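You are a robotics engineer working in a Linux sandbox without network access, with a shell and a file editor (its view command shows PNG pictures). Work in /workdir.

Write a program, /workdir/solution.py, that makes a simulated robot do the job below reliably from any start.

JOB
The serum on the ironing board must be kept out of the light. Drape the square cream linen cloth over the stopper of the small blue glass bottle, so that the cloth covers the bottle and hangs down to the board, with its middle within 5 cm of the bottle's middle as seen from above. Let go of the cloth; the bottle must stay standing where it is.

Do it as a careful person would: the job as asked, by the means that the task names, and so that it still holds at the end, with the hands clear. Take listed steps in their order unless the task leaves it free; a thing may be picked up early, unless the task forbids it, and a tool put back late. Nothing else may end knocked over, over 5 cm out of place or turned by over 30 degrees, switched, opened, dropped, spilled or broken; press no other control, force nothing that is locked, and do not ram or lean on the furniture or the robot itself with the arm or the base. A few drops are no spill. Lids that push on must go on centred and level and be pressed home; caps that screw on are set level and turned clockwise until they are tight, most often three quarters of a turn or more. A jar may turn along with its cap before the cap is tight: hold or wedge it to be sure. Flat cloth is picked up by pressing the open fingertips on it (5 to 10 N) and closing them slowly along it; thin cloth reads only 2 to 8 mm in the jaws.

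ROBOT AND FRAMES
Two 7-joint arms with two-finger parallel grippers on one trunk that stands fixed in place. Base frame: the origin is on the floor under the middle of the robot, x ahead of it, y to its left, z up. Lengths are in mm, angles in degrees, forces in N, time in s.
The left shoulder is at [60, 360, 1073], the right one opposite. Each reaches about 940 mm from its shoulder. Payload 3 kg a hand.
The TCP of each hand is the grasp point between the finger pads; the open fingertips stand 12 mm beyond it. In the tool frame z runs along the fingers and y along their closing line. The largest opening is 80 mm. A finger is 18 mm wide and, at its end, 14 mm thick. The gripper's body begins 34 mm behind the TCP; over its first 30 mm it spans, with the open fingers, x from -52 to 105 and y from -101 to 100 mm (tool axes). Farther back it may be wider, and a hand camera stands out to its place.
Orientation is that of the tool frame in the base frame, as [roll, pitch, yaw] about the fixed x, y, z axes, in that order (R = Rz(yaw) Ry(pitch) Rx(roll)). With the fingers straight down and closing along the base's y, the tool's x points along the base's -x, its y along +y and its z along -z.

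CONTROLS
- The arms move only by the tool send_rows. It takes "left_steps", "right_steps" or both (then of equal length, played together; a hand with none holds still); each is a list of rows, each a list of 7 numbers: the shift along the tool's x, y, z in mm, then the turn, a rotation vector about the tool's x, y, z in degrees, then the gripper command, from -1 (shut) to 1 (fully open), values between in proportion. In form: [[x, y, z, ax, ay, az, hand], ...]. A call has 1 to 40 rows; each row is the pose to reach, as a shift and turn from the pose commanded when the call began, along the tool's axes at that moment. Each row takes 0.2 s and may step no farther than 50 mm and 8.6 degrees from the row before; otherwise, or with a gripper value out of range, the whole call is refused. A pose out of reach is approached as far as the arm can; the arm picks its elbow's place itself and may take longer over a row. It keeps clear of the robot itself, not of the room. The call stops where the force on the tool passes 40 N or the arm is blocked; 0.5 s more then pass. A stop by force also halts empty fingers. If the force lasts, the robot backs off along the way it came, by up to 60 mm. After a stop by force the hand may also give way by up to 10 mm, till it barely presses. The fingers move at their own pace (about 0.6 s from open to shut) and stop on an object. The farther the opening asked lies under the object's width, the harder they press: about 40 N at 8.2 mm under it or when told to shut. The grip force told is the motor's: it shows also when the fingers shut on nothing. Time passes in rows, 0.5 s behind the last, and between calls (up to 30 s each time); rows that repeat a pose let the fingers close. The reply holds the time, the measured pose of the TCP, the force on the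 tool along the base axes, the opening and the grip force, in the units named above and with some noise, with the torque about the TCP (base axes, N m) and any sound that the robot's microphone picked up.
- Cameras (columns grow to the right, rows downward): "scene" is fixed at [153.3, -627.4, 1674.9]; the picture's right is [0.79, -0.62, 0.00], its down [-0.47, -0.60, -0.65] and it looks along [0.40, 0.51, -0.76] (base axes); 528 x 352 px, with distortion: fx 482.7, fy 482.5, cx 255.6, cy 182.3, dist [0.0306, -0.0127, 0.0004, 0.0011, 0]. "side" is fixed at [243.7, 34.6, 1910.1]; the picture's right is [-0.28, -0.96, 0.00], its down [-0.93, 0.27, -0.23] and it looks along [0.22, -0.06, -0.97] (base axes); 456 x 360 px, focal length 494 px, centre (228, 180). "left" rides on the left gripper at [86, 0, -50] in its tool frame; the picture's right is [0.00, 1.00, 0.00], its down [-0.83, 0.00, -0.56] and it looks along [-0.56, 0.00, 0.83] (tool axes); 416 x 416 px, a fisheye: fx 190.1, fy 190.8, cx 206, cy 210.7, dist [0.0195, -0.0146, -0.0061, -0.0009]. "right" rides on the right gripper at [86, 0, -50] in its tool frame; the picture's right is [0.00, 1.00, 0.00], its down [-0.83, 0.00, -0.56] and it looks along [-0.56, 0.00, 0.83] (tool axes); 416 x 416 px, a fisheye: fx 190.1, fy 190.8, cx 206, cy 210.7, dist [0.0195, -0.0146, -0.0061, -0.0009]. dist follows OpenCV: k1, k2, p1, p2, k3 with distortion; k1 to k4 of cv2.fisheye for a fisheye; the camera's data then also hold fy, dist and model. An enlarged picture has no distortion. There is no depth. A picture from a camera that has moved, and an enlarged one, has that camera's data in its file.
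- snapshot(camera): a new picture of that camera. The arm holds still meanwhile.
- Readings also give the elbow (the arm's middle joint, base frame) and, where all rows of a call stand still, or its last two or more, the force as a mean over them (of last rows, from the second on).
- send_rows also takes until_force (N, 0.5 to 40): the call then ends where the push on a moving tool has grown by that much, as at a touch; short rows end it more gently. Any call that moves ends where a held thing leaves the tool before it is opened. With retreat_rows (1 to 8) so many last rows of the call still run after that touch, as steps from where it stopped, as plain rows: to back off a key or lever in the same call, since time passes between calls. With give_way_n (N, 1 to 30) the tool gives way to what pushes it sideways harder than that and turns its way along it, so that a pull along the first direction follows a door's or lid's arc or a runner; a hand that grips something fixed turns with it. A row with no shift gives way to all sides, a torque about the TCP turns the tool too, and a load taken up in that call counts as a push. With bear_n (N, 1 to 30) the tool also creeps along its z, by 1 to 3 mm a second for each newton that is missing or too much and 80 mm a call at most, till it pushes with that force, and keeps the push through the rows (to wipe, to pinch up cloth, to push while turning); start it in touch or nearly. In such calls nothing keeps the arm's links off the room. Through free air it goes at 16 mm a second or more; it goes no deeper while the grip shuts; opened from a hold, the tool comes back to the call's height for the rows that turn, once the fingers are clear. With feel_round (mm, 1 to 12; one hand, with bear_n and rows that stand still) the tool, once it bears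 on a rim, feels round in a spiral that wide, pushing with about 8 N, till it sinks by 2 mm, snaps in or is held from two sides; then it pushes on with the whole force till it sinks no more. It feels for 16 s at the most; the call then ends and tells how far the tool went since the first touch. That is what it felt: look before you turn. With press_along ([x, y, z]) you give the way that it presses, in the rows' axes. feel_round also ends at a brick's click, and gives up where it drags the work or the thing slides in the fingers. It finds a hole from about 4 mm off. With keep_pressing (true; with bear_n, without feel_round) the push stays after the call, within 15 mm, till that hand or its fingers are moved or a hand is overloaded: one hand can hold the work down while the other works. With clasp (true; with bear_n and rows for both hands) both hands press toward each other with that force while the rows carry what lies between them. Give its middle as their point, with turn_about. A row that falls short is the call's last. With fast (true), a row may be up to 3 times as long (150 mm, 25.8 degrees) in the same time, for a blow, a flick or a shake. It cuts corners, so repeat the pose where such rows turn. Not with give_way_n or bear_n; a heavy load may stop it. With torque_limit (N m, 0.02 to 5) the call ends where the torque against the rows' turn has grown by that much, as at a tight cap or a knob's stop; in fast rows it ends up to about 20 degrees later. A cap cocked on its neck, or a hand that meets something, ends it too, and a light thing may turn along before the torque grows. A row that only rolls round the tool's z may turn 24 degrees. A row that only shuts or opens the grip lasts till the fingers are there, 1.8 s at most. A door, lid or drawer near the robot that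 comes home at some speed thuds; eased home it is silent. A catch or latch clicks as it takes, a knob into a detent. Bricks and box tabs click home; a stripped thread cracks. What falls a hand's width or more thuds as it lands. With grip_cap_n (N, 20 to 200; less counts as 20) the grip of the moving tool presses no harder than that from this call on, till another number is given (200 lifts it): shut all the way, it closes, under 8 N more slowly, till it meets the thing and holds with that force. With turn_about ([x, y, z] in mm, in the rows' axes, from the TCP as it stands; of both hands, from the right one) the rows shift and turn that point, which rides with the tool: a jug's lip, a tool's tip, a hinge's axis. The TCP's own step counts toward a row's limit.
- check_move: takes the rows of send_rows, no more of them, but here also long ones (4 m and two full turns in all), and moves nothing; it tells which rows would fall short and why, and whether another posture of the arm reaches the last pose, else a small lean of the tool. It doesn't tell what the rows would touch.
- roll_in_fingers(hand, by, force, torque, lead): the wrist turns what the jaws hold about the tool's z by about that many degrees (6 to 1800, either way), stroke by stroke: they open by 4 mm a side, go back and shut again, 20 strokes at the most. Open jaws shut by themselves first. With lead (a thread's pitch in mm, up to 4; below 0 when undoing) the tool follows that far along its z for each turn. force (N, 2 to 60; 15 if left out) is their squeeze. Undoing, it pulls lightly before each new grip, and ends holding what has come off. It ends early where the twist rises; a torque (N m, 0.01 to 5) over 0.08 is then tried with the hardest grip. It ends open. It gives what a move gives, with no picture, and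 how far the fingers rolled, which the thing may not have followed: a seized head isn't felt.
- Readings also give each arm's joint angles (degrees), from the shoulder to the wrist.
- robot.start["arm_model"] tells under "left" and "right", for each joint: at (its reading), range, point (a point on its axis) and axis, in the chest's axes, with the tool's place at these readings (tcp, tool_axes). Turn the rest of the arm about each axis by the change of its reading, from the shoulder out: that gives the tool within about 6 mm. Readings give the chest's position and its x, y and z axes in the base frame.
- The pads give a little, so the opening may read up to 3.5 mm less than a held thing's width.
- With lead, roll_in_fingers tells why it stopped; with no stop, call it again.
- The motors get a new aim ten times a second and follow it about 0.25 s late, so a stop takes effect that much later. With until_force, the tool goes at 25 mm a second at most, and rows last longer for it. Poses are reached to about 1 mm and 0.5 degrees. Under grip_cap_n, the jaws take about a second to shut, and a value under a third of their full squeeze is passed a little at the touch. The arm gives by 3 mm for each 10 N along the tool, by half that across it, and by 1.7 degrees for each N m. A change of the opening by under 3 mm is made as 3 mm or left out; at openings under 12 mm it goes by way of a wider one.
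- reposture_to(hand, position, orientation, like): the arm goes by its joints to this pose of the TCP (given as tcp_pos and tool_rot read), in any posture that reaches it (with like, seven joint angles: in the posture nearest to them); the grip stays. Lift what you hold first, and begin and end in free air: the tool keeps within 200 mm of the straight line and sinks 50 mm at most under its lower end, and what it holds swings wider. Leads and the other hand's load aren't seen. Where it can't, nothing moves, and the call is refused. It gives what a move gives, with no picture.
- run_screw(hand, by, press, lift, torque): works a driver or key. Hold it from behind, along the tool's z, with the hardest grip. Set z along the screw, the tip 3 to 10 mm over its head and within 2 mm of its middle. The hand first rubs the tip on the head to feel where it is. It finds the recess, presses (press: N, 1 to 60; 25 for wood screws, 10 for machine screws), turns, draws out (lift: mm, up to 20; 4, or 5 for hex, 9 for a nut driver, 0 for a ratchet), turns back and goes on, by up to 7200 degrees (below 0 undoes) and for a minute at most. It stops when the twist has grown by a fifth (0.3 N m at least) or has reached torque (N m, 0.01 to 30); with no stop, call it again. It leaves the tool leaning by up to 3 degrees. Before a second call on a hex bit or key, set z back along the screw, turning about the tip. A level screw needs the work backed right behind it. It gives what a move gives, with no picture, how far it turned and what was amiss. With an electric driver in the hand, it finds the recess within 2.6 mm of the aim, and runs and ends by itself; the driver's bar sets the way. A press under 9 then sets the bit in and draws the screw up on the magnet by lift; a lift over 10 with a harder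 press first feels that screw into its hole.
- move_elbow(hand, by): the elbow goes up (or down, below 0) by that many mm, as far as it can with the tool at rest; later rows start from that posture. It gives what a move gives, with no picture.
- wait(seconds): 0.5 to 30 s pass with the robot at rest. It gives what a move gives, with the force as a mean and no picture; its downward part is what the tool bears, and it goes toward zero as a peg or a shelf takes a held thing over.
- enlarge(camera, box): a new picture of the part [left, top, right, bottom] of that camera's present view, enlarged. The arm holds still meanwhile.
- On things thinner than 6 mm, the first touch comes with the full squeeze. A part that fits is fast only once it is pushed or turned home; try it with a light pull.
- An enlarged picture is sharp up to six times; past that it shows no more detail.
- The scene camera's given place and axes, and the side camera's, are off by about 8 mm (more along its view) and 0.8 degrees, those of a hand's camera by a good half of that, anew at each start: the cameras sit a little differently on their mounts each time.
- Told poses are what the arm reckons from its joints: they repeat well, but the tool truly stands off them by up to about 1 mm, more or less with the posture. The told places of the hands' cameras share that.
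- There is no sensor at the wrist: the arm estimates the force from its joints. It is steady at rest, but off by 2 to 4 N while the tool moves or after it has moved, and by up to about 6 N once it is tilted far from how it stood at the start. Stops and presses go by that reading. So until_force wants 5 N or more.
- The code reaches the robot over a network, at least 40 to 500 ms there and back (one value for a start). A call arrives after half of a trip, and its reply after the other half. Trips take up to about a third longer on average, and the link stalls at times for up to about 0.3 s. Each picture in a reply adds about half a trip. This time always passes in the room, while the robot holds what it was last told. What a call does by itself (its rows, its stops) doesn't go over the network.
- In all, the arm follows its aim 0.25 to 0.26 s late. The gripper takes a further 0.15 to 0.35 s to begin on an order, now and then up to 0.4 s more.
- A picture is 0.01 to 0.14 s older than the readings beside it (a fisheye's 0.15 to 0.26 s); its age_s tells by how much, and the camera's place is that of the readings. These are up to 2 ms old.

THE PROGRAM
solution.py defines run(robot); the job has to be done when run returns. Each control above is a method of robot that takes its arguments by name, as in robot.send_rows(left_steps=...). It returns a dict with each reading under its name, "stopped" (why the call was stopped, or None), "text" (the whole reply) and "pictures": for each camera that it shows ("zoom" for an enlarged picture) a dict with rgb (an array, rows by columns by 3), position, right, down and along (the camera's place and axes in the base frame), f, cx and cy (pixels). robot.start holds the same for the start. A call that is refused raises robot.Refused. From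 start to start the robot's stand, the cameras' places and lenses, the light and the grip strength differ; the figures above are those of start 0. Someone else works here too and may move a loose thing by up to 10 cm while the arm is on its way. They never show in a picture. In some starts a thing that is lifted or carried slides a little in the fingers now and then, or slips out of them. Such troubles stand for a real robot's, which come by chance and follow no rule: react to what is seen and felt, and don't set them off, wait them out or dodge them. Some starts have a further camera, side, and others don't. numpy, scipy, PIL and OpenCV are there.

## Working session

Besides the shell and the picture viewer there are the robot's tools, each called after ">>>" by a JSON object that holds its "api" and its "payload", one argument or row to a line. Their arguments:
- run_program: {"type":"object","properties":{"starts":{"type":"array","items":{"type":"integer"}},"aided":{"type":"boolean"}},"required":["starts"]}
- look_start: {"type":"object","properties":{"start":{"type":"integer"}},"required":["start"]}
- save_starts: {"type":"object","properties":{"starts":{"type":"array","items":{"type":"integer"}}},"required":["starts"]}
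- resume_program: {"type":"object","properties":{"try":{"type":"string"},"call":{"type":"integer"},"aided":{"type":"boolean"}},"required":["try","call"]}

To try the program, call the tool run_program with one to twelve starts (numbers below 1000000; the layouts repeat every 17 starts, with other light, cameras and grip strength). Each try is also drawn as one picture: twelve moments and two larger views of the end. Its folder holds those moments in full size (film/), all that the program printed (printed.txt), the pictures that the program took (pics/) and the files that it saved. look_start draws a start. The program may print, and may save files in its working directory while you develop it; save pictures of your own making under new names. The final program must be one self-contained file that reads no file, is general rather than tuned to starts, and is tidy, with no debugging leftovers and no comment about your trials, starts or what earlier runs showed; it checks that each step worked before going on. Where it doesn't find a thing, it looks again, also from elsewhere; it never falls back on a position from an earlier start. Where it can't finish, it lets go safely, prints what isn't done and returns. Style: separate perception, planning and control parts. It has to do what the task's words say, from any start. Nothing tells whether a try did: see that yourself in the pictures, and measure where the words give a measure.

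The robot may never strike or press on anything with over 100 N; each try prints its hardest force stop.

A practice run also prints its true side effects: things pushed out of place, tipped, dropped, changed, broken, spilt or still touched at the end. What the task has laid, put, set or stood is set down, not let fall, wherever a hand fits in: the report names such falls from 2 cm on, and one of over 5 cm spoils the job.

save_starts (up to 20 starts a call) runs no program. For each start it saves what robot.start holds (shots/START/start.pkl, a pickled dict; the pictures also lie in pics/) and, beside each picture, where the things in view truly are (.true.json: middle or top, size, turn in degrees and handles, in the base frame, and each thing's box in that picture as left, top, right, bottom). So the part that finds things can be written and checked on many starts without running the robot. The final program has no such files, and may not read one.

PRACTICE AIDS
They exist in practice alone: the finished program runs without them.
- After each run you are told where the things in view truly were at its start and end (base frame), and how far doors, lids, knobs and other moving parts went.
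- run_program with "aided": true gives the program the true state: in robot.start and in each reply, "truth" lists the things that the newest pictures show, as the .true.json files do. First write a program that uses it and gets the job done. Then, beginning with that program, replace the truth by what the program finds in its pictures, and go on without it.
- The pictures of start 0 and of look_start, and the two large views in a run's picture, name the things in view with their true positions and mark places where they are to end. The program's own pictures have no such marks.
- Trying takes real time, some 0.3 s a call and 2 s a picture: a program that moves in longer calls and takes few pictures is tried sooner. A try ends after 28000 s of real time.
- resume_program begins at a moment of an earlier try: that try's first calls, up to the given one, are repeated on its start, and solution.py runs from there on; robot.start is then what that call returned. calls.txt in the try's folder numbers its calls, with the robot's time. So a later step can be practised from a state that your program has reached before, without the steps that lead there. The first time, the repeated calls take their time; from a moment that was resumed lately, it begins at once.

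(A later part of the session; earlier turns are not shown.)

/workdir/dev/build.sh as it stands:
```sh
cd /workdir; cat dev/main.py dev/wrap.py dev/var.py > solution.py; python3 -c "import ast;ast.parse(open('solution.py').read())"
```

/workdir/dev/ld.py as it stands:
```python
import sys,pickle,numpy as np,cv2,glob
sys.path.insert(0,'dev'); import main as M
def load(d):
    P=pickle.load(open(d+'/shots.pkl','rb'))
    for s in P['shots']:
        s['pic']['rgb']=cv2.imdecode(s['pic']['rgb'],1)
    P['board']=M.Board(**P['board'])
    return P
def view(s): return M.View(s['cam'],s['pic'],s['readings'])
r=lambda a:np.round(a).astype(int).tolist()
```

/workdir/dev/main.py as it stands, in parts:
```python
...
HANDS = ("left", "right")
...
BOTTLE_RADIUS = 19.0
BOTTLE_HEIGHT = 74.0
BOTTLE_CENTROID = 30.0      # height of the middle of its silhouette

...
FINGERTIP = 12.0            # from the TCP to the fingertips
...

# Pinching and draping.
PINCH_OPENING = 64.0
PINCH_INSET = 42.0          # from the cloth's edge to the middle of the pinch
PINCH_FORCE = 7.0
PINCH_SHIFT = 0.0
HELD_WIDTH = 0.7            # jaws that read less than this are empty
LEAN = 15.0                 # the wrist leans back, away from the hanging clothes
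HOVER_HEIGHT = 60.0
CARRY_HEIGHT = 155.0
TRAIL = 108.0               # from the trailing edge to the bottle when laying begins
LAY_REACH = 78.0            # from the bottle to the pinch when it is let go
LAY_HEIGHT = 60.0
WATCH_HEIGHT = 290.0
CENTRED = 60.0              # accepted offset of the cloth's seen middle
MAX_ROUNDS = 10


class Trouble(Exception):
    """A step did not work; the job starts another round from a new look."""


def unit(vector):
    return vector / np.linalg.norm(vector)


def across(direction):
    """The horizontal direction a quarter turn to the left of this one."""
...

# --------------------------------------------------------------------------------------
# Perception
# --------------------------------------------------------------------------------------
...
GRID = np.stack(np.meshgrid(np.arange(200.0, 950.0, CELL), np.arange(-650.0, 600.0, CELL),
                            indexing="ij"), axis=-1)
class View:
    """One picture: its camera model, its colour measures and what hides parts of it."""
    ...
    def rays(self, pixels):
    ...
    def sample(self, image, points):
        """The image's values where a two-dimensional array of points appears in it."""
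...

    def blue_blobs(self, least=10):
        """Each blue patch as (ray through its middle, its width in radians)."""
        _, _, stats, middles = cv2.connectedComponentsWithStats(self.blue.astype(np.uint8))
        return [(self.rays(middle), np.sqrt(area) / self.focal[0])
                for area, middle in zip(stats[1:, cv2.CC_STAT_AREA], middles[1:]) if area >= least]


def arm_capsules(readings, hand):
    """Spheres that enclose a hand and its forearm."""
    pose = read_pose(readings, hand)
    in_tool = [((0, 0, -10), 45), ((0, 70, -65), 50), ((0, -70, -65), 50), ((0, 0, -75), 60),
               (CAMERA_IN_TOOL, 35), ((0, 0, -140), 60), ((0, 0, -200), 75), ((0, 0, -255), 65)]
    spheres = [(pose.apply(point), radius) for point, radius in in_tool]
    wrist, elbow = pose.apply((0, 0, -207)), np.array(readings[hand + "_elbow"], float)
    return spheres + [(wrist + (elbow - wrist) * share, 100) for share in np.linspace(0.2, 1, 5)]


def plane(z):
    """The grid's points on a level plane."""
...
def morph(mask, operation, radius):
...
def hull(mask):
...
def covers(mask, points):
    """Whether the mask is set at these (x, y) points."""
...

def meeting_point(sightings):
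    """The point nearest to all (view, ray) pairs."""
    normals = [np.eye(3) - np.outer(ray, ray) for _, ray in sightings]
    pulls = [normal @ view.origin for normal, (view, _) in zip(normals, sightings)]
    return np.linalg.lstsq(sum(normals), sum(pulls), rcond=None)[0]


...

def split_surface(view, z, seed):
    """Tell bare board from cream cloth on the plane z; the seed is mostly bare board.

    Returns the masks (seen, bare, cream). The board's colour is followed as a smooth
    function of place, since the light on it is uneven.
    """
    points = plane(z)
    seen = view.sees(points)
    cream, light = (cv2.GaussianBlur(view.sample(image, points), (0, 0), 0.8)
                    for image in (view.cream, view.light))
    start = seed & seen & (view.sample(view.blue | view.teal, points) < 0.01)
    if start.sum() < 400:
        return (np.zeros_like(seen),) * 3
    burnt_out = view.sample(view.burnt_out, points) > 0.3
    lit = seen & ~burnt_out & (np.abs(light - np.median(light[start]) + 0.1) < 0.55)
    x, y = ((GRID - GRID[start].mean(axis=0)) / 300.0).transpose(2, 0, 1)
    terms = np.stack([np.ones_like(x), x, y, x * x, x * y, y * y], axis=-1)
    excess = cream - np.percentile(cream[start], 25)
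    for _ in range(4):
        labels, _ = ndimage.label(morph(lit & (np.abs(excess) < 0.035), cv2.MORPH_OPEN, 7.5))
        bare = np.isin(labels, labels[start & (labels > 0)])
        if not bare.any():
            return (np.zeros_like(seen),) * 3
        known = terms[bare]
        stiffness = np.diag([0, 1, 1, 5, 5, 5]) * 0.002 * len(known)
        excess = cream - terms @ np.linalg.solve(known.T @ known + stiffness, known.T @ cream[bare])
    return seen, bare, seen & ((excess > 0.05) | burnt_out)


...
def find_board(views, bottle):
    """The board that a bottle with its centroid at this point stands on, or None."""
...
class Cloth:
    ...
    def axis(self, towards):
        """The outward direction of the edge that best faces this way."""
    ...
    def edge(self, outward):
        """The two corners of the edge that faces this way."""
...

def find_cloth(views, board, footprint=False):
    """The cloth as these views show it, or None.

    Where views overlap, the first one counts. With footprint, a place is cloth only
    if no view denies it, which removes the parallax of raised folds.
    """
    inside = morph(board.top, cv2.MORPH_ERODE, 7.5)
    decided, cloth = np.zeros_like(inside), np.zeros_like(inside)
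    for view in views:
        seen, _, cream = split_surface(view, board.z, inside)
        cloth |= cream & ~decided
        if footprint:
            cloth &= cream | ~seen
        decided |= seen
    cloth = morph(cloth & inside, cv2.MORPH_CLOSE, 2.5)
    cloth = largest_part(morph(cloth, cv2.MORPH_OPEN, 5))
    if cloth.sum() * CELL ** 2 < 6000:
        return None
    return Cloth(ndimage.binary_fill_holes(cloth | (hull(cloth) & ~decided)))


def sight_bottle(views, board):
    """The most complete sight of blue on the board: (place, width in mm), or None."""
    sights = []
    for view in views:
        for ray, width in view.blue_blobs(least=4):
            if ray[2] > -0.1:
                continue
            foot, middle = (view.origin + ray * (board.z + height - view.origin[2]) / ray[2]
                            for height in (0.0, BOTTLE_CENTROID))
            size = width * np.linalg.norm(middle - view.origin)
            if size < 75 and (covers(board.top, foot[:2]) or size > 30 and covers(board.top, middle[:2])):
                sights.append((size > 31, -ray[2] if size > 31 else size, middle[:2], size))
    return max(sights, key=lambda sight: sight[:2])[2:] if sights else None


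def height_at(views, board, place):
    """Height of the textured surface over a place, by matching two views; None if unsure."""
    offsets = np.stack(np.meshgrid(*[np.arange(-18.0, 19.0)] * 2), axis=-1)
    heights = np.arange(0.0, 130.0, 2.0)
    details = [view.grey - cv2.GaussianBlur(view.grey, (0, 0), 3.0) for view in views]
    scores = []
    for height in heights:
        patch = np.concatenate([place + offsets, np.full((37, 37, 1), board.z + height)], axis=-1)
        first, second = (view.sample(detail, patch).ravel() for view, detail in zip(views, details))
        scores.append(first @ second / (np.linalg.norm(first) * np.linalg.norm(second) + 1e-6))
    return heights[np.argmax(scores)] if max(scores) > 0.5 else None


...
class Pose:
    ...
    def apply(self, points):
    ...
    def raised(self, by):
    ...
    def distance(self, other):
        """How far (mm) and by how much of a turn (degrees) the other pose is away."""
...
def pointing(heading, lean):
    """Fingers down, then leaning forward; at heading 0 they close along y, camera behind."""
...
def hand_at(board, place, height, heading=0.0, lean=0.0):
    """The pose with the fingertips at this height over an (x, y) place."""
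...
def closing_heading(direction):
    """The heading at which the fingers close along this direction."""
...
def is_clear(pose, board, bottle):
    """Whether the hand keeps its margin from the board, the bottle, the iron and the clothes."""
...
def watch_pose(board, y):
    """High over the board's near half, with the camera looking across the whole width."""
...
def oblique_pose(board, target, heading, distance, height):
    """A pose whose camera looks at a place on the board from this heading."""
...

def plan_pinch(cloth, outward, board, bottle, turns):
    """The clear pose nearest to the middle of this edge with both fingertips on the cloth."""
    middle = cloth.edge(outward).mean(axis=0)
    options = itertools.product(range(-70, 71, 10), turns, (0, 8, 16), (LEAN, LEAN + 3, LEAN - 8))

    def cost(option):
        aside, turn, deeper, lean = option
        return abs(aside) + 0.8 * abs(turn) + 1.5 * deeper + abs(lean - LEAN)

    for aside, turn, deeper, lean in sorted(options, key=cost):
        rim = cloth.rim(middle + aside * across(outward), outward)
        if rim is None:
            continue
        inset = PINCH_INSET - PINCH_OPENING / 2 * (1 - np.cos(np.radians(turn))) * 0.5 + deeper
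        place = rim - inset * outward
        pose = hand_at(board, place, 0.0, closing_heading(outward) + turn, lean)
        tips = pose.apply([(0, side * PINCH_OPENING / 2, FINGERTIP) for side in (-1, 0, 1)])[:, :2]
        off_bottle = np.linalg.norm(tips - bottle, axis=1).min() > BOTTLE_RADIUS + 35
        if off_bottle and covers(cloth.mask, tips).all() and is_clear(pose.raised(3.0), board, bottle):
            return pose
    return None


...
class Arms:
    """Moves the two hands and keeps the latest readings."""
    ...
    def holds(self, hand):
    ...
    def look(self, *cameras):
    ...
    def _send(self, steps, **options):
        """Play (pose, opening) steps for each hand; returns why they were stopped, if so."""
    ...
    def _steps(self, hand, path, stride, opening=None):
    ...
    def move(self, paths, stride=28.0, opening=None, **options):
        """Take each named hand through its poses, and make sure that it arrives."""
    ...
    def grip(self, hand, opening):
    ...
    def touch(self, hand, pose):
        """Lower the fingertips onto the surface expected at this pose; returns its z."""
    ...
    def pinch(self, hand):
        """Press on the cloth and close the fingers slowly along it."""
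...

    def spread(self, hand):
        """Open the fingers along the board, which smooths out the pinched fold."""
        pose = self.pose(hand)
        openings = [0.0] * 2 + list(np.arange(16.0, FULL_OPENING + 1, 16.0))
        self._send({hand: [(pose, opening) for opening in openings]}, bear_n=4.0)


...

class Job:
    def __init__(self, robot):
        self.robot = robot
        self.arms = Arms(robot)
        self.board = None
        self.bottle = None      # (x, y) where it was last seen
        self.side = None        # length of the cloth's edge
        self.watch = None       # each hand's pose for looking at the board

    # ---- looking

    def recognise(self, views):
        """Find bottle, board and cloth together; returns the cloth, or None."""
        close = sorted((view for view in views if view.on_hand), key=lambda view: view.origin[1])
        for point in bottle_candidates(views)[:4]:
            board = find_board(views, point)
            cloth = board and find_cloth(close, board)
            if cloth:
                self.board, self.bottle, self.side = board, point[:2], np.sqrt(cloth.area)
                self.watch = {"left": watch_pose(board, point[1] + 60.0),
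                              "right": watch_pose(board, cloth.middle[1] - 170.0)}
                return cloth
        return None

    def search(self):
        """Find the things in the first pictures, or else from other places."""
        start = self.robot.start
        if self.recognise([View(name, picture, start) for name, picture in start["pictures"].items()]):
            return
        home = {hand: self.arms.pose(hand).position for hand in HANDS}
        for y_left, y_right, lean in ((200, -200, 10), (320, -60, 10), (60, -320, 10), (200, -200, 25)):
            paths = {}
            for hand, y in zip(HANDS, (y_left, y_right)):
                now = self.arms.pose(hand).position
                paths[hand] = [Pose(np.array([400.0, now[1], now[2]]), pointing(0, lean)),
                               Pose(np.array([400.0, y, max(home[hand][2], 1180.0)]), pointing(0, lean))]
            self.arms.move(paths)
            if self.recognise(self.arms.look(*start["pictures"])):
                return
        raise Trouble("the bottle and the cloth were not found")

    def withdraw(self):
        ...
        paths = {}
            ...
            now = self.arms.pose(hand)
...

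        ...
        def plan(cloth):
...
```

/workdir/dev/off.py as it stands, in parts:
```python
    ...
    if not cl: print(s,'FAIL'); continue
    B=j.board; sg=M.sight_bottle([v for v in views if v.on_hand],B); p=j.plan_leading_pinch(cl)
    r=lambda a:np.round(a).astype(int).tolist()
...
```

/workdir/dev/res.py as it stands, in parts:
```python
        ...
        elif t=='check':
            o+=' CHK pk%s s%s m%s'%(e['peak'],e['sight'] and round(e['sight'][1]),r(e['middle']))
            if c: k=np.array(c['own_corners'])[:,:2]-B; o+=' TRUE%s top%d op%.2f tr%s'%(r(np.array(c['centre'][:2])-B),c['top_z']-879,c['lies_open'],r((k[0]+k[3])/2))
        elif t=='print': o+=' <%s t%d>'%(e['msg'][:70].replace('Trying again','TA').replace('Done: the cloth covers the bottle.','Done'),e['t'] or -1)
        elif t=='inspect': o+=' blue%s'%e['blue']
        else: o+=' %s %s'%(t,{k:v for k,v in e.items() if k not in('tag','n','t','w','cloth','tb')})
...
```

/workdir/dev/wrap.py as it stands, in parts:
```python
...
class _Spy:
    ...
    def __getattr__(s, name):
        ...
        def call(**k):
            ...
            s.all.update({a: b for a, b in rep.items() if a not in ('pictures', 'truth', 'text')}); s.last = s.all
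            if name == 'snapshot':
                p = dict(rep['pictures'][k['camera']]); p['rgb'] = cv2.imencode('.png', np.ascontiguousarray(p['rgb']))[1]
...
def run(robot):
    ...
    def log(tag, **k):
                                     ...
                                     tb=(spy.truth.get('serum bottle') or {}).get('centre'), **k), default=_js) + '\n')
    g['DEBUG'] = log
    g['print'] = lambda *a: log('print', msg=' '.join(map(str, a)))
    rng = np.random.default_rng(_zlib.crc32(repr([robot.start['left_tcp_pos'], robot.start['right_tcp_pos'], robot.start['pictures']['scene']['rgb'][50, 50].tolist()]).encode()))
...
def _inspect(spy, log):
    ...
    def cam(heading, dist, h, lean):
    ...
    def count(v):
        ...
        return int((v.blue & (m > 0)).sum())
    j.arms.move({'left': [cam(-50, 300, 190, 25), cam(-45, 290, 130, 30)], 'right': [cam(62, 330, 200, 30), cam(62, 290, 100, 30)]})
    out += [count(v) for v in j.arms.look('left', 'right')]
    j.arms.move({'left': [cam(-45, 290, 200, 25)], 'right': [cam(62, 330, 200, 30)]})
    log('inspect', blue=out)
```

```bash
cd /workdir; cat > /tmp/t.py <<'E'
import sys; sys.path.insert(0,'dev')
from ld import *
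import json
tiles=[];E={}
for d in sorted(glob.glob('runs/008_*')):
    P=load(d); B=P['board']
    n=[json.loads(l)['n'] for l in open(d+'/log.txt') if '"check"' in l][0]
    S=[s for s in P['shots'] if s['n']<=n][-4:]; V=[view(s) for s in S]
    T=np.array(S[-1]['truth']['linen guest cloth']['centre'][:2])
    for name,vs in (('L',V[1:2]),('LL',V[1:3]),('RL',V[:2]),('all',V)):
        c=M.find_cloth(vs,B,footprint=True); p=c.points
        E.setdefault(name+' cen',[]).append(c.middle-T)
        E.setdefault(name+' box',[]).append((p.min(0)+p.max(0))/2-T)
        E.setdefault(name+' hull',[]).append(M.GRID[M.hull(c.mask)].mean(0)-T)
        E.setdefault(name+' circ',[]).append(np.array(cv2.minEnclosingCircle(p.astype(np.float32))[0])-T)
    v=V[1]; im=np.stack([v.sample(S[1]['pic']['rgb'][...,k],M.plane(B.z)) for k in (2,1,0)],-1).astype(np.uint8).copy()
    c=M.find_cloth(V[1:2],B,footprint=True)
    for m,col in ((c.mask,(0,0,255)),(B.top,(255,0,0))):
        cv2.drawContours(im,cv2.findContours(m.astype(np.uint8),0,1)[0],-1,col,1)
    g=lambda p:tuple(int(x) for x in ((np.array(p)-M.GRID[0,0])/2.5)[::-1])
    cv2.circle(im,g(T),2,(0,255,0),-1); b=S[-1]['truth']['serum bottle']['centre'][:2]; cv2.circle(im,g(b),8,(255,0,255),1)
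    x,y=g(b); tiles.append(cv2.resize(im[y-70:y+90,x-80:x+80],None,fx=2,fy=2))
for k,e in E.items(): e=np.array(e); print(k,r(e.mean(0)),r(e.std(0)))
cv2.imwrite('/tmp/a.png',np.vstack([np.hstack(tiles[i:i+4]) for i in (0,4,8)]))
E
python3 /tmp/t.py
```

```text
L cen [17, -22] [8, 5]
L box [20, -22] [10, 9]
L hull [12, -21] [8, 5]
L circ [12, -17] [10, 7]
LL cen [17, -22] [8, 4]
LL box [20, -20] [10, 8]
LL hull [12, -20] [8, 4]
LL circ [13, -15] [9, 6]
RL cen [15, -16] [8, 4]
RL box [20, -13] [9, 8]
RL hull [10, -13] [7, 3]
RL circ [13, -13] [6, 7]
all cen [17, -20] [9, 5]
all box [21, -16] [12, 8]
all hull [11, -16] [9, 4]
all circ [13, -16] [7, 8]
```

View /tmp/a.png

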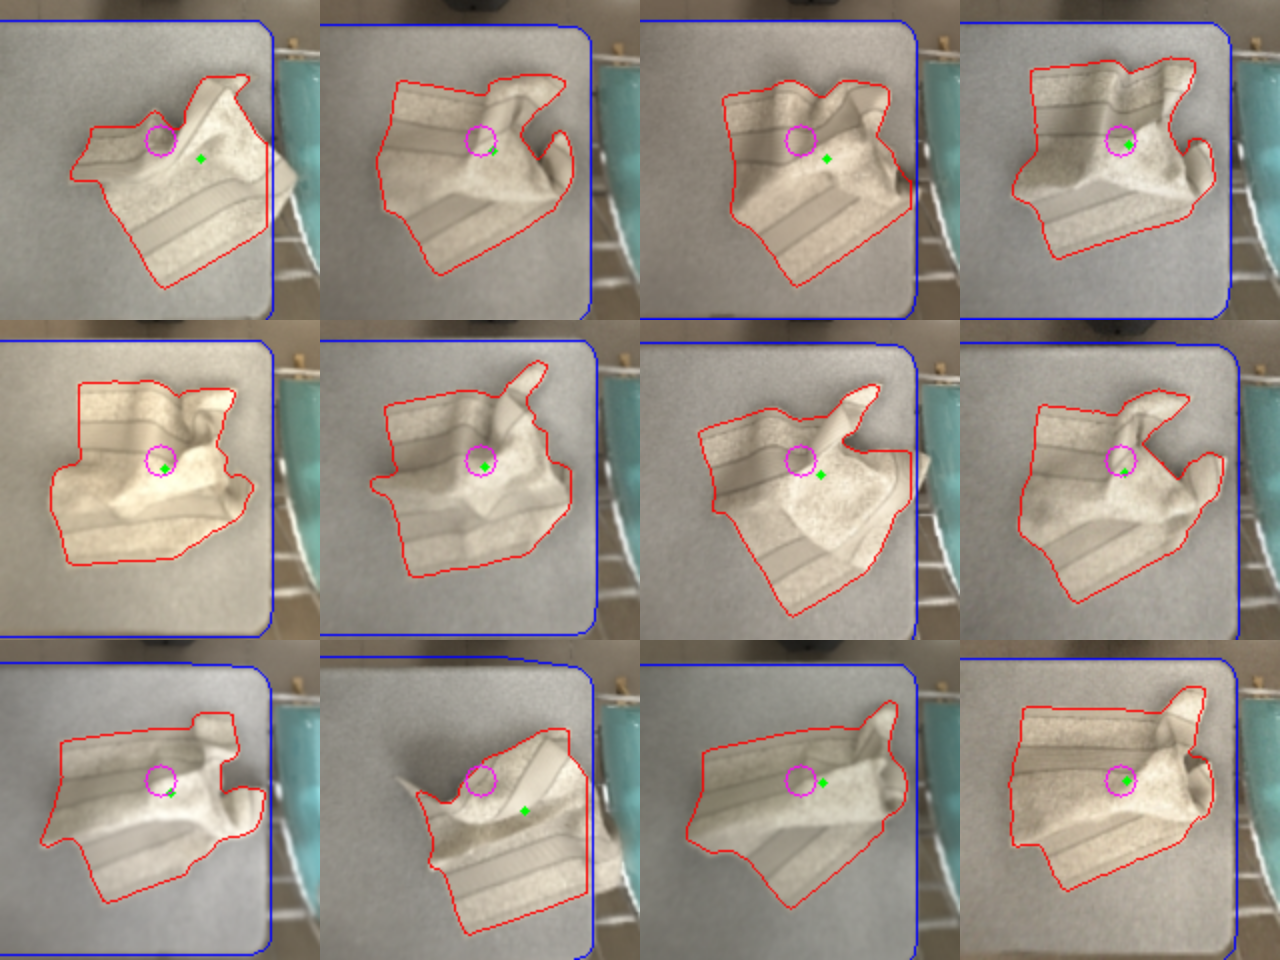

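```bash
cd /workdir; cp dev/main.py dev/main_v1.py; python3 - <<'E'
s=open('dev/main.py').read()
def rep(a,b):
    global s
    assert s.count(a)==1,(s.count(a),a); s=s.replace(a,b)
def between(a,b,new):
    global s
    i=s.index(a); j=s.index(b,i); s=s[:i]+new+s[j:]

between("# Pinching and draping.","class Trouble",'''# Pinching and draping.
PINCH_OPENING = 64.0
PINCH_INSET = 42.0          # from the cloth's edge to the middle of the pinch
PINCH_FORCE = 7.0
SLIDE_OPENING = 16.0
SLIDE_FORCE = 5.0
HELD_WIDTH = 0.7            # jaws that read less than this are empty
LEAN = 15.0                 # the wrist leans back, away from the hanging clothes
HOVER_HEIGHT = 60.0
CARRY_HEIGHT = 155.0
WATCH_HEIGHT = 290.0
HAND_SPACING = 270.0
TRAIL = 130.0               # from the trailing edge to the bottle when laying begins
LAY_REACH = 72.0            # from the bottle to the pinch when it is let go
LAY_HEIGHT = 54.0
SIDE_GAIN = 0.25
LAY_ROUND = 0.3

# Judging the drape.
DRAPE_HEIGHT = 20.0         # mean height of the draped cloth
BUNCHING = 14.0             # the folds on the laid side hold more cloth than their outline shows
CENTRED = 42.0              # accepted offset of the cloth's middle
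MAX_ROUNDS = 8


''')

between("    def blue_blobs(self","def arm_capsules",'''    def blue_patches(self, least):
        """The connected blue patches that have at least this many pixels."""
        labels, _ = ndimage.label(self.blue)
        patches = ndimage.value_indices(labels, ignore_value=0).values()
        return [Patch(self, self.rays(np.stack([columns, rows], axis=-1)))
                for rows, columns in patches if len(rows) >= least]

    def strike(self, rays, z):
        """The (x, y) places where rays meet a level plane."""
        return self.origin[:2] + rays[..., :2] * (z - self.origin[2]) / rays[..., 2:]


class Patch:
    """A blue patch in one picture: the bottle, a part of it, or something else."""

    def __init__(self, view, rays):
        self.view, self.rays = view, rays
        self.ray = unit(rays.mean(axis=0))

    def width(self, point):
        """The side of a square of the patch's area, if it is as far away as this point."""
        return np.sqrt(len(self.rays)) / self.view.focal[0] * np.linalg.norm(point - self.view.origin)

    def centroid(self, board):
        z = board.z + BOTTLE_CENTROID
        return np.append(self.view.strike(self.ray, z), z)

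    def is_whole_bottle(self, board):
        return self.ray[2] < -0.75 and self.width(self.centroid(board)) > 31

    def place(self, board):
        """Where the bottle stands, given that the patch includes the top of its stopper."""
        top = self.rays[np.argsort(self.rays[:, 2])[-1 - len(self.rays) // 40:]].mean(axis=0)
        return self.view.strike(top, board.z + BOTTLE_HEIGHT) - 3.0 * unit(top[:2])

    def belongs_to(self, bottle, board):
        """Whether the patch lies within the outline of a bottle at this place."""
        outside = [np.linalg.norm(self.view.strike(self.rays, board.z + height) - bottle, axis=1)
                   - (BOTTLE_RADIUS if height < 50 else STOPPER_RADIUS)
                   for height in np.linspace(0.0, BOTTLE_HEIGHT, 20)]
        return np.percentile(np.min(outside, axis=0), 90) < 16


''')
rep("BOTTLE_HEIGHT = 74.0\n","STOPPER_RADIUS = 10.0\nBOTTLE_HEIGHT = 74.0\n")

between("def meeting_point(","def split_surface",'''def meeting_point(patches):
    """The point nearest to the middle rays of these patches."""
    normals = [np.eye(3) - np.outer(patch.ray, patch.ray) for patch in patches]
    pulls = [normal @ patch.view.origin for normal, patch in zip(normals, patches)]
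    return np.linalg.lstsq(sum(normals), sum(pulls), rcond=None)[0]


def bottle_candidates(views):
    """Places where several cameras see a blue thing of the bottle's size, best first."""
    patches = [patch for view in views for patch in view.blue_patches(least=10)]

    def fits(patch, point):
        reach = (point - patch.view.origin) @ patch.ray
        miss = np.linalg.norm(point - patch.view.origin - reach * patch.ray)
        return reach > 0 and miss < 10 + 0.025 * reach and 28 < patch.width(point) < 70

    found = []
    for first, second in itertools.combinations(patches, 2):
        if first.view is second.view or abs(first.ray @ second.ray) > 0.98:
            continue
        point = meeting_point([first, second])
        in_reach = 250 < point[0] < 900 and abs(point[1]) < 550 and 600 < point[2] < 1150
        if in_reach and fits(first, point) and fits(second, point):
            support = [patch for patch in patches if fits(patch, point)]
            close = [patch for patch in support if patch.view.on_hand]
            found.append((len(support) + len(close), meeting_point(close if len(close) > 1 else support)))
    return [point for _, point in sorted(found, key=lambda entry: -entry[0])]


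''')

rep('''def find_cloth(views, board, footprint=False):
    """The cloth as these views show it, or None.
''','''def find_cloth(views, board, footprint=False, height=0.0):
    """The cloth as these views show it at this height, or None.
''')
rep("seen, _, cream = split_surface(view, board.z, inside)","seen, _, cream = split_surface(view, board.z + height, inside)")

between("def sight_bottle(","def height_at",'''def blue_on_board(views, board):
    """The blue patches that can be the bottle or a part of it, widest first."""
    found = []
    for view in views:
        for patch in view.blue_patches(least=4):
            if patch.rays[:, 2].max() < -0.1:
                centroid = patch.centroid(board)
                width = patch.width(centroid)
                foot = view.strike(patch.ray, board.z)
                if width < 75 and covers(board.top, centroid[:2] if width > 30 else foot):
                    found.append((width, patch))
    return sorted(found, key=lambda entry: -entry[0])


''')

between("def plan_pinch(","# --------------------------------------------------------------------------------------\n# Control",'''def plan_pinch(cloth, outward, board, bottle):
    """The clear pose nearest to the middle of this edge with both fingertips on the cloth."""
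    middle = cloth.edge(outward).mean(axis=0)
    options = itertools.product(range(-70, 71, 10), (0, 12, -12, 24, -24), (0, 8, 16), LEANS)

    def cost(option):
        aside, turn, deeper, lean = option
        return abs(aside) + 0.8 * abs(turn) + 1.5 * deeper + abs(lean - LEAN)

    for aside, turn, deeper, lean in sorted(options, key=cost):
        rim = cloth.rim(middle + aside * across(outward), outward)
        if rim is not None:
            place = rim - (PINCH_INSET + deeper) * outward
            pose = hand_at(board, place, 0.0, closing_heading(outward) + turn, lean)
            if can_press(pose, PINCH_OPENING, cloth.mask, board, bottle):
                return pose
    return None


def plan_slide(cloth, outward, board, bottle):
    """The clear pose for pressing on the cloth as far out in this direction as possible."""
    inner = morph(cloth.mask, cv2.MORPH_ERODE, 12.5)
    places = GRID[::3, ::3][inner[::3, ::3]]
    offsets = places - cloth.middle
    merit = offsets @ outward - 0.7 * np.abs(offsets @ across(outward))
    for place in places[np.argsort(-merit)[:np.sum(merit > 0)]]:
        for heading, lean in itertools.product((0, 30, -30, 60, -60), LEANS[:2]):
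            pose = hand_at(board, place, 0.0, heading, lean)
            if can_press(pose, SLIDE_OPENING, inner, board, bottle):
                return pose
    return None


def can_press(pose, opening, mask, board, bottle):
    """Whether both fingertips come down on the mask, off the bottle, with the hand clear."""
    tips = pose.apply([(0, side * opening / 2, FINGERTIP) for side in (-1, 0, 1)])[:, :2]
    off_bottle = np.linalg.norm(tips - bottle, axis=1).min() > BOTTLE_RADIUS + 35
    return off_bottle and covers(mask, tips).all() and is_clear(pose.raised(3.0), board, bottle)


def carry_pose(board, bottle, place, height, direction):
    """The hand over this place, leaning back just as far as the clothes require."""
    for lean in np.arange(LEAN, 61.0, 3.0):
        pose = hand_at(board, place, height, closing_heading(direction), lean)
        if is_clear(pose, board, bottle):
            return pose
    return None


def plan_lay(board, bottle, aim, direction, start):
    """A path from start, over the stopper, down to the lowest clear place beyond the bottle."""
    begin = (start - aim) @ direction
    options = itertools.product(np.arange(LAY_REACH, 50.0, -6.0), np.arange(LAY_HEIGHT, 140.0, 4.0))
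    for reach, height in sorted(options, key=lambda option: option[1] - option[0]):
        path = [carry_pose(board, bottle, aim + direction * (begin + (reach - begin) * np.sin(angle)),
                           height + (CARRY_HEIGHT - height) * np.cos(angle) * LAY_ROUND
                           + (CARRY_HEIGHT - height) * (1 - np.sin(angle)) * (1 - LAY_ROUND), direction)
                for angle in np.radians([15, 30, 45, 60, 75, 90])]
        if all(pose is not None for pose in path):
            return path
    raise Trouble("there is no room to lay the cloth beyond the bottle")


''')
rep("HOVER_HEIGHT = 60.0\n","LEANS = (LEAN, LEAN + 3, LEAN - 8)\nHOVER_HEIGHT = 60.0\n")

rep('''    def spread(self, hand):''','''    def slide(self, hand, shift):
        """Press on the cloth and draw it along the board."""
        pose = self.pose(hand)
        goal = Pose(pose.position + (*shift, 0.0), pose.rotation)
        steps = [(pose, self.opening[hand])] * 3 + self._steps(hand, [goal], 9.0)
        stopped = self._send({hand: steps}, bear_n=SLIDE_FORCE)
        if stopped:
            raise Trouble(stopped)

    def spread(self, hand):''')

i=s.index("class Job:")
s=s[:i]+'''class Job:
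    def __init__(self, robot):
        self.robot = robot
        self.arms = Arms(robot)
        self.board = None
        self.bottle = None      # (x, y) where it was last seen
        self.side = None        # length of the cloth's edge
        self.watch = None       # each hand's pose for looking at the board
        self.direction = None   # the way in which the cloth is drawn over the bottle

    # ---- looking

    def recognise(self, views):
        """Find bottle, board and cloth together; returns whether all were found."""
        close = sorted((view for view in views if view.on_hand), key=lambda view: view.origin[1])
        for point in bottle_candidates(views)[:4]:
            board = find_board(views, point)
            cloth = board and find_cloth(close, board)
            if cloth:
                self.board, self.bottle, self.side = board, point[:2], np.sqrt(cloth.area)
                self.direction = cloth.axis(self.bottle - cloth.middle)
                self.watch = {"left": watch_pose(board, point[1] + 60.0),
                              "right": watch_pose(board, cloth.middle[1] - 170.0)}
                return True
        return False

    def search(self):
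        """Find the things in the first pictures, or else from other places."""
        start = self.robot.start
        if self.recognise([View(name, picture, start) for name, picture in start["pictures"].items()]):
            return
        home = {hand: self.arms.pose(hand).position for hand in HANDS}
        for y_left, y_right, lean in ((200, -200, 10), (320, -60, 10), (60, -320, 10), (200, -200, 25)):
            paths = {}
            for hand, y in zip(HANDS, (y_left, y_right)):
                now = self.arms.pose(hand).position
                paths[hand] = [Pose(np.array([400.0, now[1], now[2]]), pointing(0, lean)),
                               Pose(np.array([400.0, y, max(home[hand][2], 1180.0)]), pointing(0, lean))]
            self.arms.move(paths)
            if self.recognise(self.arms.look(*start["pictures"])):
                return
        raise Trouble("the bottle and the cloth were not found")

    def withdraw(self):
        """Bring both hands to their watch poses: up off the board, back from the clothes, across."""
        for hand in sorted(HANDS, key=lambda hand: self.arms.pose(hand).position[2]):
            now, goal = self.arms.pose(hand), self.watch[hand]
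            shift, turn = now.distance(goal)
            if shift > 5 or turn > 3:
                up = now.raised(max(0.0, self.board.z + CARRY_HEIGHT - now.position[2]))
                back = Pose(np.array([min(goal.position[0], up.position[0]), *up.position[1:]]), up.rotation)
                self.arms.move({hand: [up, back, goal]})

    def stray_blue(self, views):
        """The widest blue patch that shows the bottle away from its known place, or None."""
        return next((patch for width, patch in blue_on_board(views, self.board)
                     if width > 12 and not patch.belongs_to(self.bottle, self.board)), None)

    def track_bottle(self, views):
        """Follow the bottle; a mere part of it counts only if it shows that the bottle was moved."""
        whole = [patch for _, patch in blue_on_board(views, self.board) if patch.is_whole_bottle(self.board)]
        patch = min(whole, key=lambda patch: patch.ray[2]) if whole else self.stray_blue(views)
        if patch:
            self.bottle = patch.place(self.board)

    def survey(self):
        """Look from the watch poses, and from nearby if need be; returns the views and the cloth."""
        self.withdraw()
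        for shift in (0.0, 70.0, -70.0):
            if shift:
                self.arms.move({hand: [Pose(pose.position + (-30.0, shift, 0.0), pose.rotation)]
                                for hand, pose in self.watch.items()})
            views = self.arms.look("right", "left")
            self.track_bottle(views)
            cloth = find_cloth(views, self.board, footprint=True)
            if cloth:
                return views, cloth
        raise Trouble("the cloth is not on the board")

    # ---- steps

    def press_on(self, hand, cloth, plan, opening):
        """Set the fingertips where plan(cloth) says, checking from just above that nothing moved."""
        pose = plan(cloth)
        if pose is None:
            raise Trouble("there is no room to take hold of the cloth")
        other, outward = ("right", -1.0) if hand == "left" else ("left", 1.0)
        crowding = HAND_SPACING - outward * (self.arms.pose(other).position[1] - pose.position[1])
        if crowding > 10:
            self.arms.move({other: [watch_pose(self.board, pose.position[1] + outward * HAND_SPACING)]})
        above = pose.raised(CARRY_HEIGHT - 25.0)
        before = Pose(np.array([min(self.arms.pose(hand).position[0], above.position[0]), *above.position[1:]]),
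                      pose.rotation)
        self.arms.move({hand: [before, pose.raised(HOVER_HEIGHT + 30.0), pose.raised(HOVER_HEIGHT)]},
                       opening=opening)
        views = self.arms.look(hand, other)
        cloth = find_cloth(views, self.board)
        closer = cloth and plan(cloth)
        DEBUG('hover', first=pose.position, closer=closer and closer.position)
        if self.stray_blue(views) or closer is None or pose.distance(closer)[0] > 45:
            raise Trouble("the cloth or the bottle has moved")
        self.arms.move({hand: [closer.raised(HOVER_HEIGHT)]})
        self.board.z = self.arms.touch(hand, closer)

    def plan_leading_pinch(self, cloth):
        return plan_pinch(cloth, self.direction, self.board, self.bottle)

    def carry(self, path, **options):
        self.arms.move({"left": path}, **options)
        if not self.arms.holds("left"):
            raise Trouble("the cloth slipped out of the fingers")

    def carry_to(self, place, direction):
        pose = carry_pose(self.board, self.bottle, place, CARRY_HEIGHT, direction)
        if pose is None:
            raise Trouble("there is no room to carry the cloth")
        self.carry([pose], stride=13.0)

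    def fingertips(self, hand):
        return self.arms.pose(hand).apply((0, 0, FINGERTIP))[:2]

    def drape(self, cloth):
        """Draw the cloth over the bottle by its leading edge and lay it down."""
        self.press_on("left", cloth, self.plan_leading_pinch, PINCH_OPENING)
        self.arms.pinch("left")
        direction, aim = self.direction, self.bottle
        along = min((self.fingertips("left") - self.bottle) @ direction, -120.0)
        for _ in range(6):
            self.carry_to(aim + direction * along, direction)
            views = self.arms.look("right", "left")
            stray = self.stray_blue(views[1:])
            if stray:
                self.bottle = stray.place(self.board)
            hanging = find_cloth(views[:1], self.board)
            if hanging is None:
                raise Trouble("the cloth's trailing edge was not seen")
            trailing = hanging.edge(-self.direction).mean(axis=0)
            sideways = across(self.direction)
            aim = self.bottle - SIDE_GAIN * sideways * ((trailing - self.bottle) @ sideways)
            direction = unit(aim - trailing)
            gap = np.linalg.norm(aim - trailing) - TRAIL
            along = (self.fingertips("left") - aim) @ direction
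            DEBUG('drag', trailing=trailing, bottle=self.bottle, gap=gap, along=along)
            if gap < 8 or along > 30:
                break
            along = min(along + (gap if gap < 80 else gap - 50), 35.0)
        path = plan_lay(self.board, self.bottle, aim, direction, self.fingertips("left"))
        self.carry(path[:2], stride=10.0)
        self.carry(path[2:], stride=10.0, until_force=9.0)
        DEBUG('laid', tips=self.fingertips("left"), z=self.arms.pose("left").position[2] - self.board.z)
        self.arms.grip("left", 30.0)

    def draw_back(self, cloth):
        """Slide the cloth off the bottle by its trailing edge, which also pulls its folds out."""
        self.press_on("right", cloth, lambda seen: plan_slide(seen, -self.direction, self.board, self.bottle),
                      SLIDE_OPENING)
        goal = self.bottle - self.direction * (self.side + 80.0)
        goal[0] = self.board.middle - 15.0
        self.arms.slide("right", goal - self.fingertips("right"))

    def faults(self, views, cloth):
        """What is wrong with the drape, as a list of phrases."""
        if np.linalg.norm(cloth.middle - self.bottle) > 2 * CENTRED:
            return ["the cloth is not over the bottle"]
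        outline = find_cloth(views, self.board, footprint=True, height=DRAPE_HEIGHT) or cloth
        middle = GRID[hull(outline.mask)].mean(axis=0) + BUNCHING * self.direction
        offset = np.linalg.norm(middle - self.bottle)
        left = self.watch["left"]
        self.arms.move({"left": [Pose(left.position - (0.0, 50.0, 0.0), left.rotation)]})
        views = views + self.arms.look("left")
        peak = height_at(views[-2:], self.board, self.bottle)
        self.arms.move({"left": [oblique_pose(self.board, self.bottle, -60.0, 250.0, 250.0)]})
        views += self.arms.look("left")
        sight = [width for width, _ in blue_on_board(views, self.board)]
        DEBUG('check', peak=peak, sight=sight, middle=middle - self.bottle, area=outline.area)
        faults = []
        if sight:
            faults.append("a part of the bottle is uncovered")
        if offset > CENTRED:
            faults.append(f"the cloth's middle is {offset:.0f} mm from the bottle's")
        if peak is not None and peak < BOTTLE_HEIGHT - 30:
            faults.append("the cloth does not rest on the stopper")
        return faults

    def let_go(self):
        """Lower anything held towards the board, open the hands and take them away."""
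        for hand in HANDS:
            if self.arms.opening[hand] == 0:
                self.arms.grip(hand, PINCH_OPENING)

    def work(self):
        """Returns what is left undone: nothing if the job is done."""
        self.search()
        self.withdraw()
        self.recognise(self.arms.look("right", "left"))
        faults = ["the cloth is not over the bottle"]
        drawn_back = False
        for rounds_left in range(MAX_ROUNDS, -1, -1):
            try:
                views, cloth = self.survey()
                faults = self.faults(views, cloth)
                if not faults or not rounds_left:
                    break
                flat = cloth.area > 0.8 * self.side ** 2 or drawn_back
                DEBUG('round', area=cloth.area / self.side ** 2, faults=faults, side=self.side, z=self.board.z)
                drawn_back = not (flat and self.plan_leading_pinch(cloth))
                if drawn_back:
                    self.withdraw()
                    self.draw_back(cloth)
                else:
                    self.drape(cloth)
            except Trouble as trouble:
                print(f"Trying again: {trouble}.")
                self.let_go()
        return faults


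def DEBUG(*a, **k): pass


def run(robot):
    job = Job(robot)
    try:
        faults = job.work()
    except (Trouble, robot.Refused) as trouble:
        faults = [str(trouble)]
    print("Not done: " + "; ".join(faults) + "." if faults else "Done: the cloth covers the bottle.")
'''
open('dev/main.py','w').write(s)

s=open('dev/res.py').read()
rep("e['sight'] and round(e['sight'][1])","r(e['sight'])")
rep("        elif t=='inspect'","        elif t=='hover': o+=' h%s'%(e['closer'] and r(np.array(e['closer'][:2])-B),)\n        elif t=='inspect'")
open('dev/res.py','w').write(s)
s=open('dev/off.py').read()
rep("sg=M.sight_bottle([v for v in views if v.on_hand],B); p=j.plan_leading_pinch(cl)","cl=M.find_cloth(sorted([v for v in views if v.on_hand],key=lambda v:v.origin[1]),B); w,pa=M.blue_on_board([v for v in views if v.on_hand],B)[0]; sg=(pa.place(B),w); p=j.plan_leading_pinch(cl)")
open('dev/off.py','w').write(s)
s=open('dev/wrap.py').read()
rep("""            if name == 'snapshot':""","""            if name == 'send_rows' and ('short' in rep['text'] or rep['stopped'] and 'until_force' not in k): s.log('note', msg=rep['text'][:260])
            if name == 'snapshot':""")
rep("    g['DEBUG'] = log\n","    g['DEBUG'] = log; spy.log = log\n")
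rep("""    j.arms.move({'left': [cam(-50, 300, 190, 25), cam(-45, 290, 130, 30)], 'right': [cam(62, 330, 200, 30), cam(62, 290, 100, 30)]})""",
"""    try: j.arms.move({'left': [cam(-50, 300, 190, 25), cam(-45, 290, 130, 30)], 'right': [cam(65, 330, 200, 22), cam(65, 290, 110, 22)]})
    except Trouble: pass""")
rep("""    j.arms.move({'left': [cam(-45, 290, 200, 25)], 'right': [cam(62, 330, 200, 30)]})
""","")
open('dev/wrap.py','w').write(s)
E
python3 -c "import scipy;print(scipy.__version__)"; python3 dev/off.py | cut -c1-150 | head -40
```

```text
1.16.1
0 z 2 b [3, 1] [-5, -1] 41 c [1, 6] side 280 edges [-188, 190] iron 160 pinch [-1, 102] 0.9s
1 z -9 b [3, -3] [1, -8] 40 c [6, -3] side 282 edges [-188, 188] iron 158 pinch [5, 96] 0.7s
2 z -5 b [1, 0] [-5, -6] 40 c [7, -1] side 287 edges [-192, 195] iron 165 pinch [5, 99] 0.6s
3 z -14 b [4, 2] [2, -1] 41 c [7, -1] side 286 edges [-185, 192] iron 170 pinch [4, 102] 0.7s
4 z 11 b [-7, 0] [-9, -6] 40 c [-6, 5] side 278 edges [-192, 160] iron 155 pinch [-5, 102] 0.7s
5 z -4 b [6, 4] [6, 2] 43 c [11, 3] side 286 edges [-180, 182] iron 168 pinch [10, 104] 0.6s
6 z 0 b [-1, -5] [-5, -4] 43 c [3, 0] side 278 edges [-182, 185] iron 160 pinch [4, 97] 0.6s
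7 z -9 b [2, -2] [-3, -6] 40 c [3, -3] side 283 edges [-190, 195] iron 165 pinch [2, 96] 0.7s
8 z -1 b [0, -1] [-1, -4] 42 c [3, -1] side 283 edges [-185, 178] iron 160 pinch [1, 99] 0.7s
9 z -2 b [5, -2] [3, -4] 41 c [4, -4] side 284 edges [-185, 190] iron 162 pinch [5, 97] 0.7s
10 z 7 b [-3, -1] [-9, -7] 41 c [-6, 0] side 277 edges [-192, 175] iron 155 pinch [-6, 96] 0.7s
11 z -2 b [4, 5] [0, 0] 39 c [1, 3] side 281 edges [-190, 178] iron 165 pinch [1, 104] 0.6s
12 z -9 b [3, 0] [3, -3] 42 c [7, 0] side 281 edges [-182, 188] iron 162 pinch [5, 99] 0.6s
13 z -3 b [-5, 2] [-11, 2] 42 c [-8, 3] side 281 edges [-195, 185] iron 160 pinch [-11, 103] 0.7s
14 z -5 b [0, -2] [-1, -1] 42 c [3, 2] side 280 edges [-188, 185] iron 158 pinch [1, 102] 0.7s
15 z 2 b [1, -1] [-1, -7] 41 c [2, 3] side 278 edges [-185, 182] iron 160 pinch [0, 102] 0.7s
16 z -11 b [3, 5] [-2, 0] 41 c [2, 0] side 286 edges [-190, 160] iron 165 pinch [1, 101] 0.7s
101 z -7 b [1, 0] [1, -2] 40 c [6, -1] side 285 edges [-190, 190] iron 158 pinch [5, 100] 0.7s
102 z -8 b [2, 4] [-1, 3] 44 c [3, -3] side 292 edges [-190, 192] iron 168 pinch [2, 102] 0.8s
103 z -5 b [2, 1] [-2, -3] 41 c [5, 4] side 281 edges [-185, 188] iron 162 pinch [3, 103] 0.7s
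104 z 3 b [-3, -1] [-1, -2] 42 c [-2, -1] side 281 edges [-190, 180] iron 158 pinch [-2, 98] 0.6s
105 z -1 b [3, 3] [0, 1] 42 c [5, 3] side 282 edges [-185, 188] iron 160 pinch [1, 102] 0.7s
106 z -1 b [1, -4] [-1, -10] 40 c [5, 0] side 282 edges [-188, 182] iron 162 pinch [4, 99] 0.7s
107 z -5 b [1, -8] [-4, -13] 41 c [9, -5] side 283 edges [-188, 192] iron 158 pinch [6, 94] 0.7s
108 z 2 b [2, -4] [-1, -9] 42 c [3, -1] side 280 edges [-185, 180] iron 150 pinch [2, 97] 0.7s
109 z 3 b [-2, 0] [-2, -3] 41 c [3, 4] side 277 edges [-190, 178] iron 158 pinch [1, 101] 0.7s
110 z 1 b [-2, -6] [-5, -12] 39 c [-3, 1] side 274 edges [-188, 175] iron 150 pinch [-5, 97] 0.7s
111 z -3 b [-2, -5] [-3, -9] 42 c [-2, -1] side 276 edges [-188, 175] iron 152 pinch [-2, 96] 0.7s
112 z 4 b [-5, 1] [-8, -4] 40 c [-3, 8] side 277 edges [-190, 170] iron 155 pinch [-4, 104] 0.6s
113 z -2 b [1, -2] [-6, -7] 41 c [-7, 0] side 272 edges [-190, 132] iron 160 pinch [-6, 98] 0.6s
114 z -6 b [3, -1] [-3, -4] 40 c [-1, -1] side 281 edges [-190, 198] iron 160 pinch [-1, 99] 0.7s
115 z -3 b [1, -2] [-5, -5] 40 c [2, 1] side 281 edges [-188, 185] iron 155 pinch [0, 102] 0.7s
116 z 6 b [-3, 0] [-12, -8] 39 c [-7, 2] side 276 edges [-192, 185] iron 155 pinch [-9, 98] 0.7s
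117 z 3 b [5, -1] [4, -4] 40 c [6, -2] side 281 edges [-185, 190] iron 160 pinch [5, 98] 0.7s
118 z -11 b [-2, -2] [-4, -6] 41 c [-1, 0] side 279 edges [-192, 182] iron 162 pinch [0, 100] 0.7s
119 z -6 b [5, -4] [7, -8] 40 c [12, -1] side 279 edges [-180, 192] iron 160 pinch [10, 97] 0.7s
120 z -6 b [1, 5] [-4, -1] 42 c [0, 3] side 283 edges [-190, 160] iron 160 pinch [0, 102] 0.6s
```

```bash
cd /workdir; cat > dev/var.py <<'E'
def _variant(rng, spy):
    return dict(INSPECT=True, TRAIL=float(rng.uniform(120, 140)), LAY_REACH=float(rng.uniform(66, 80)), LAY_ROUND=float(rng.uniform(0.0, 0.4)), SIDE_GAIN=float(rng.uniform(0.0, 0.6)))
E
sh dev/build.sh
```

```text
(no output)
```

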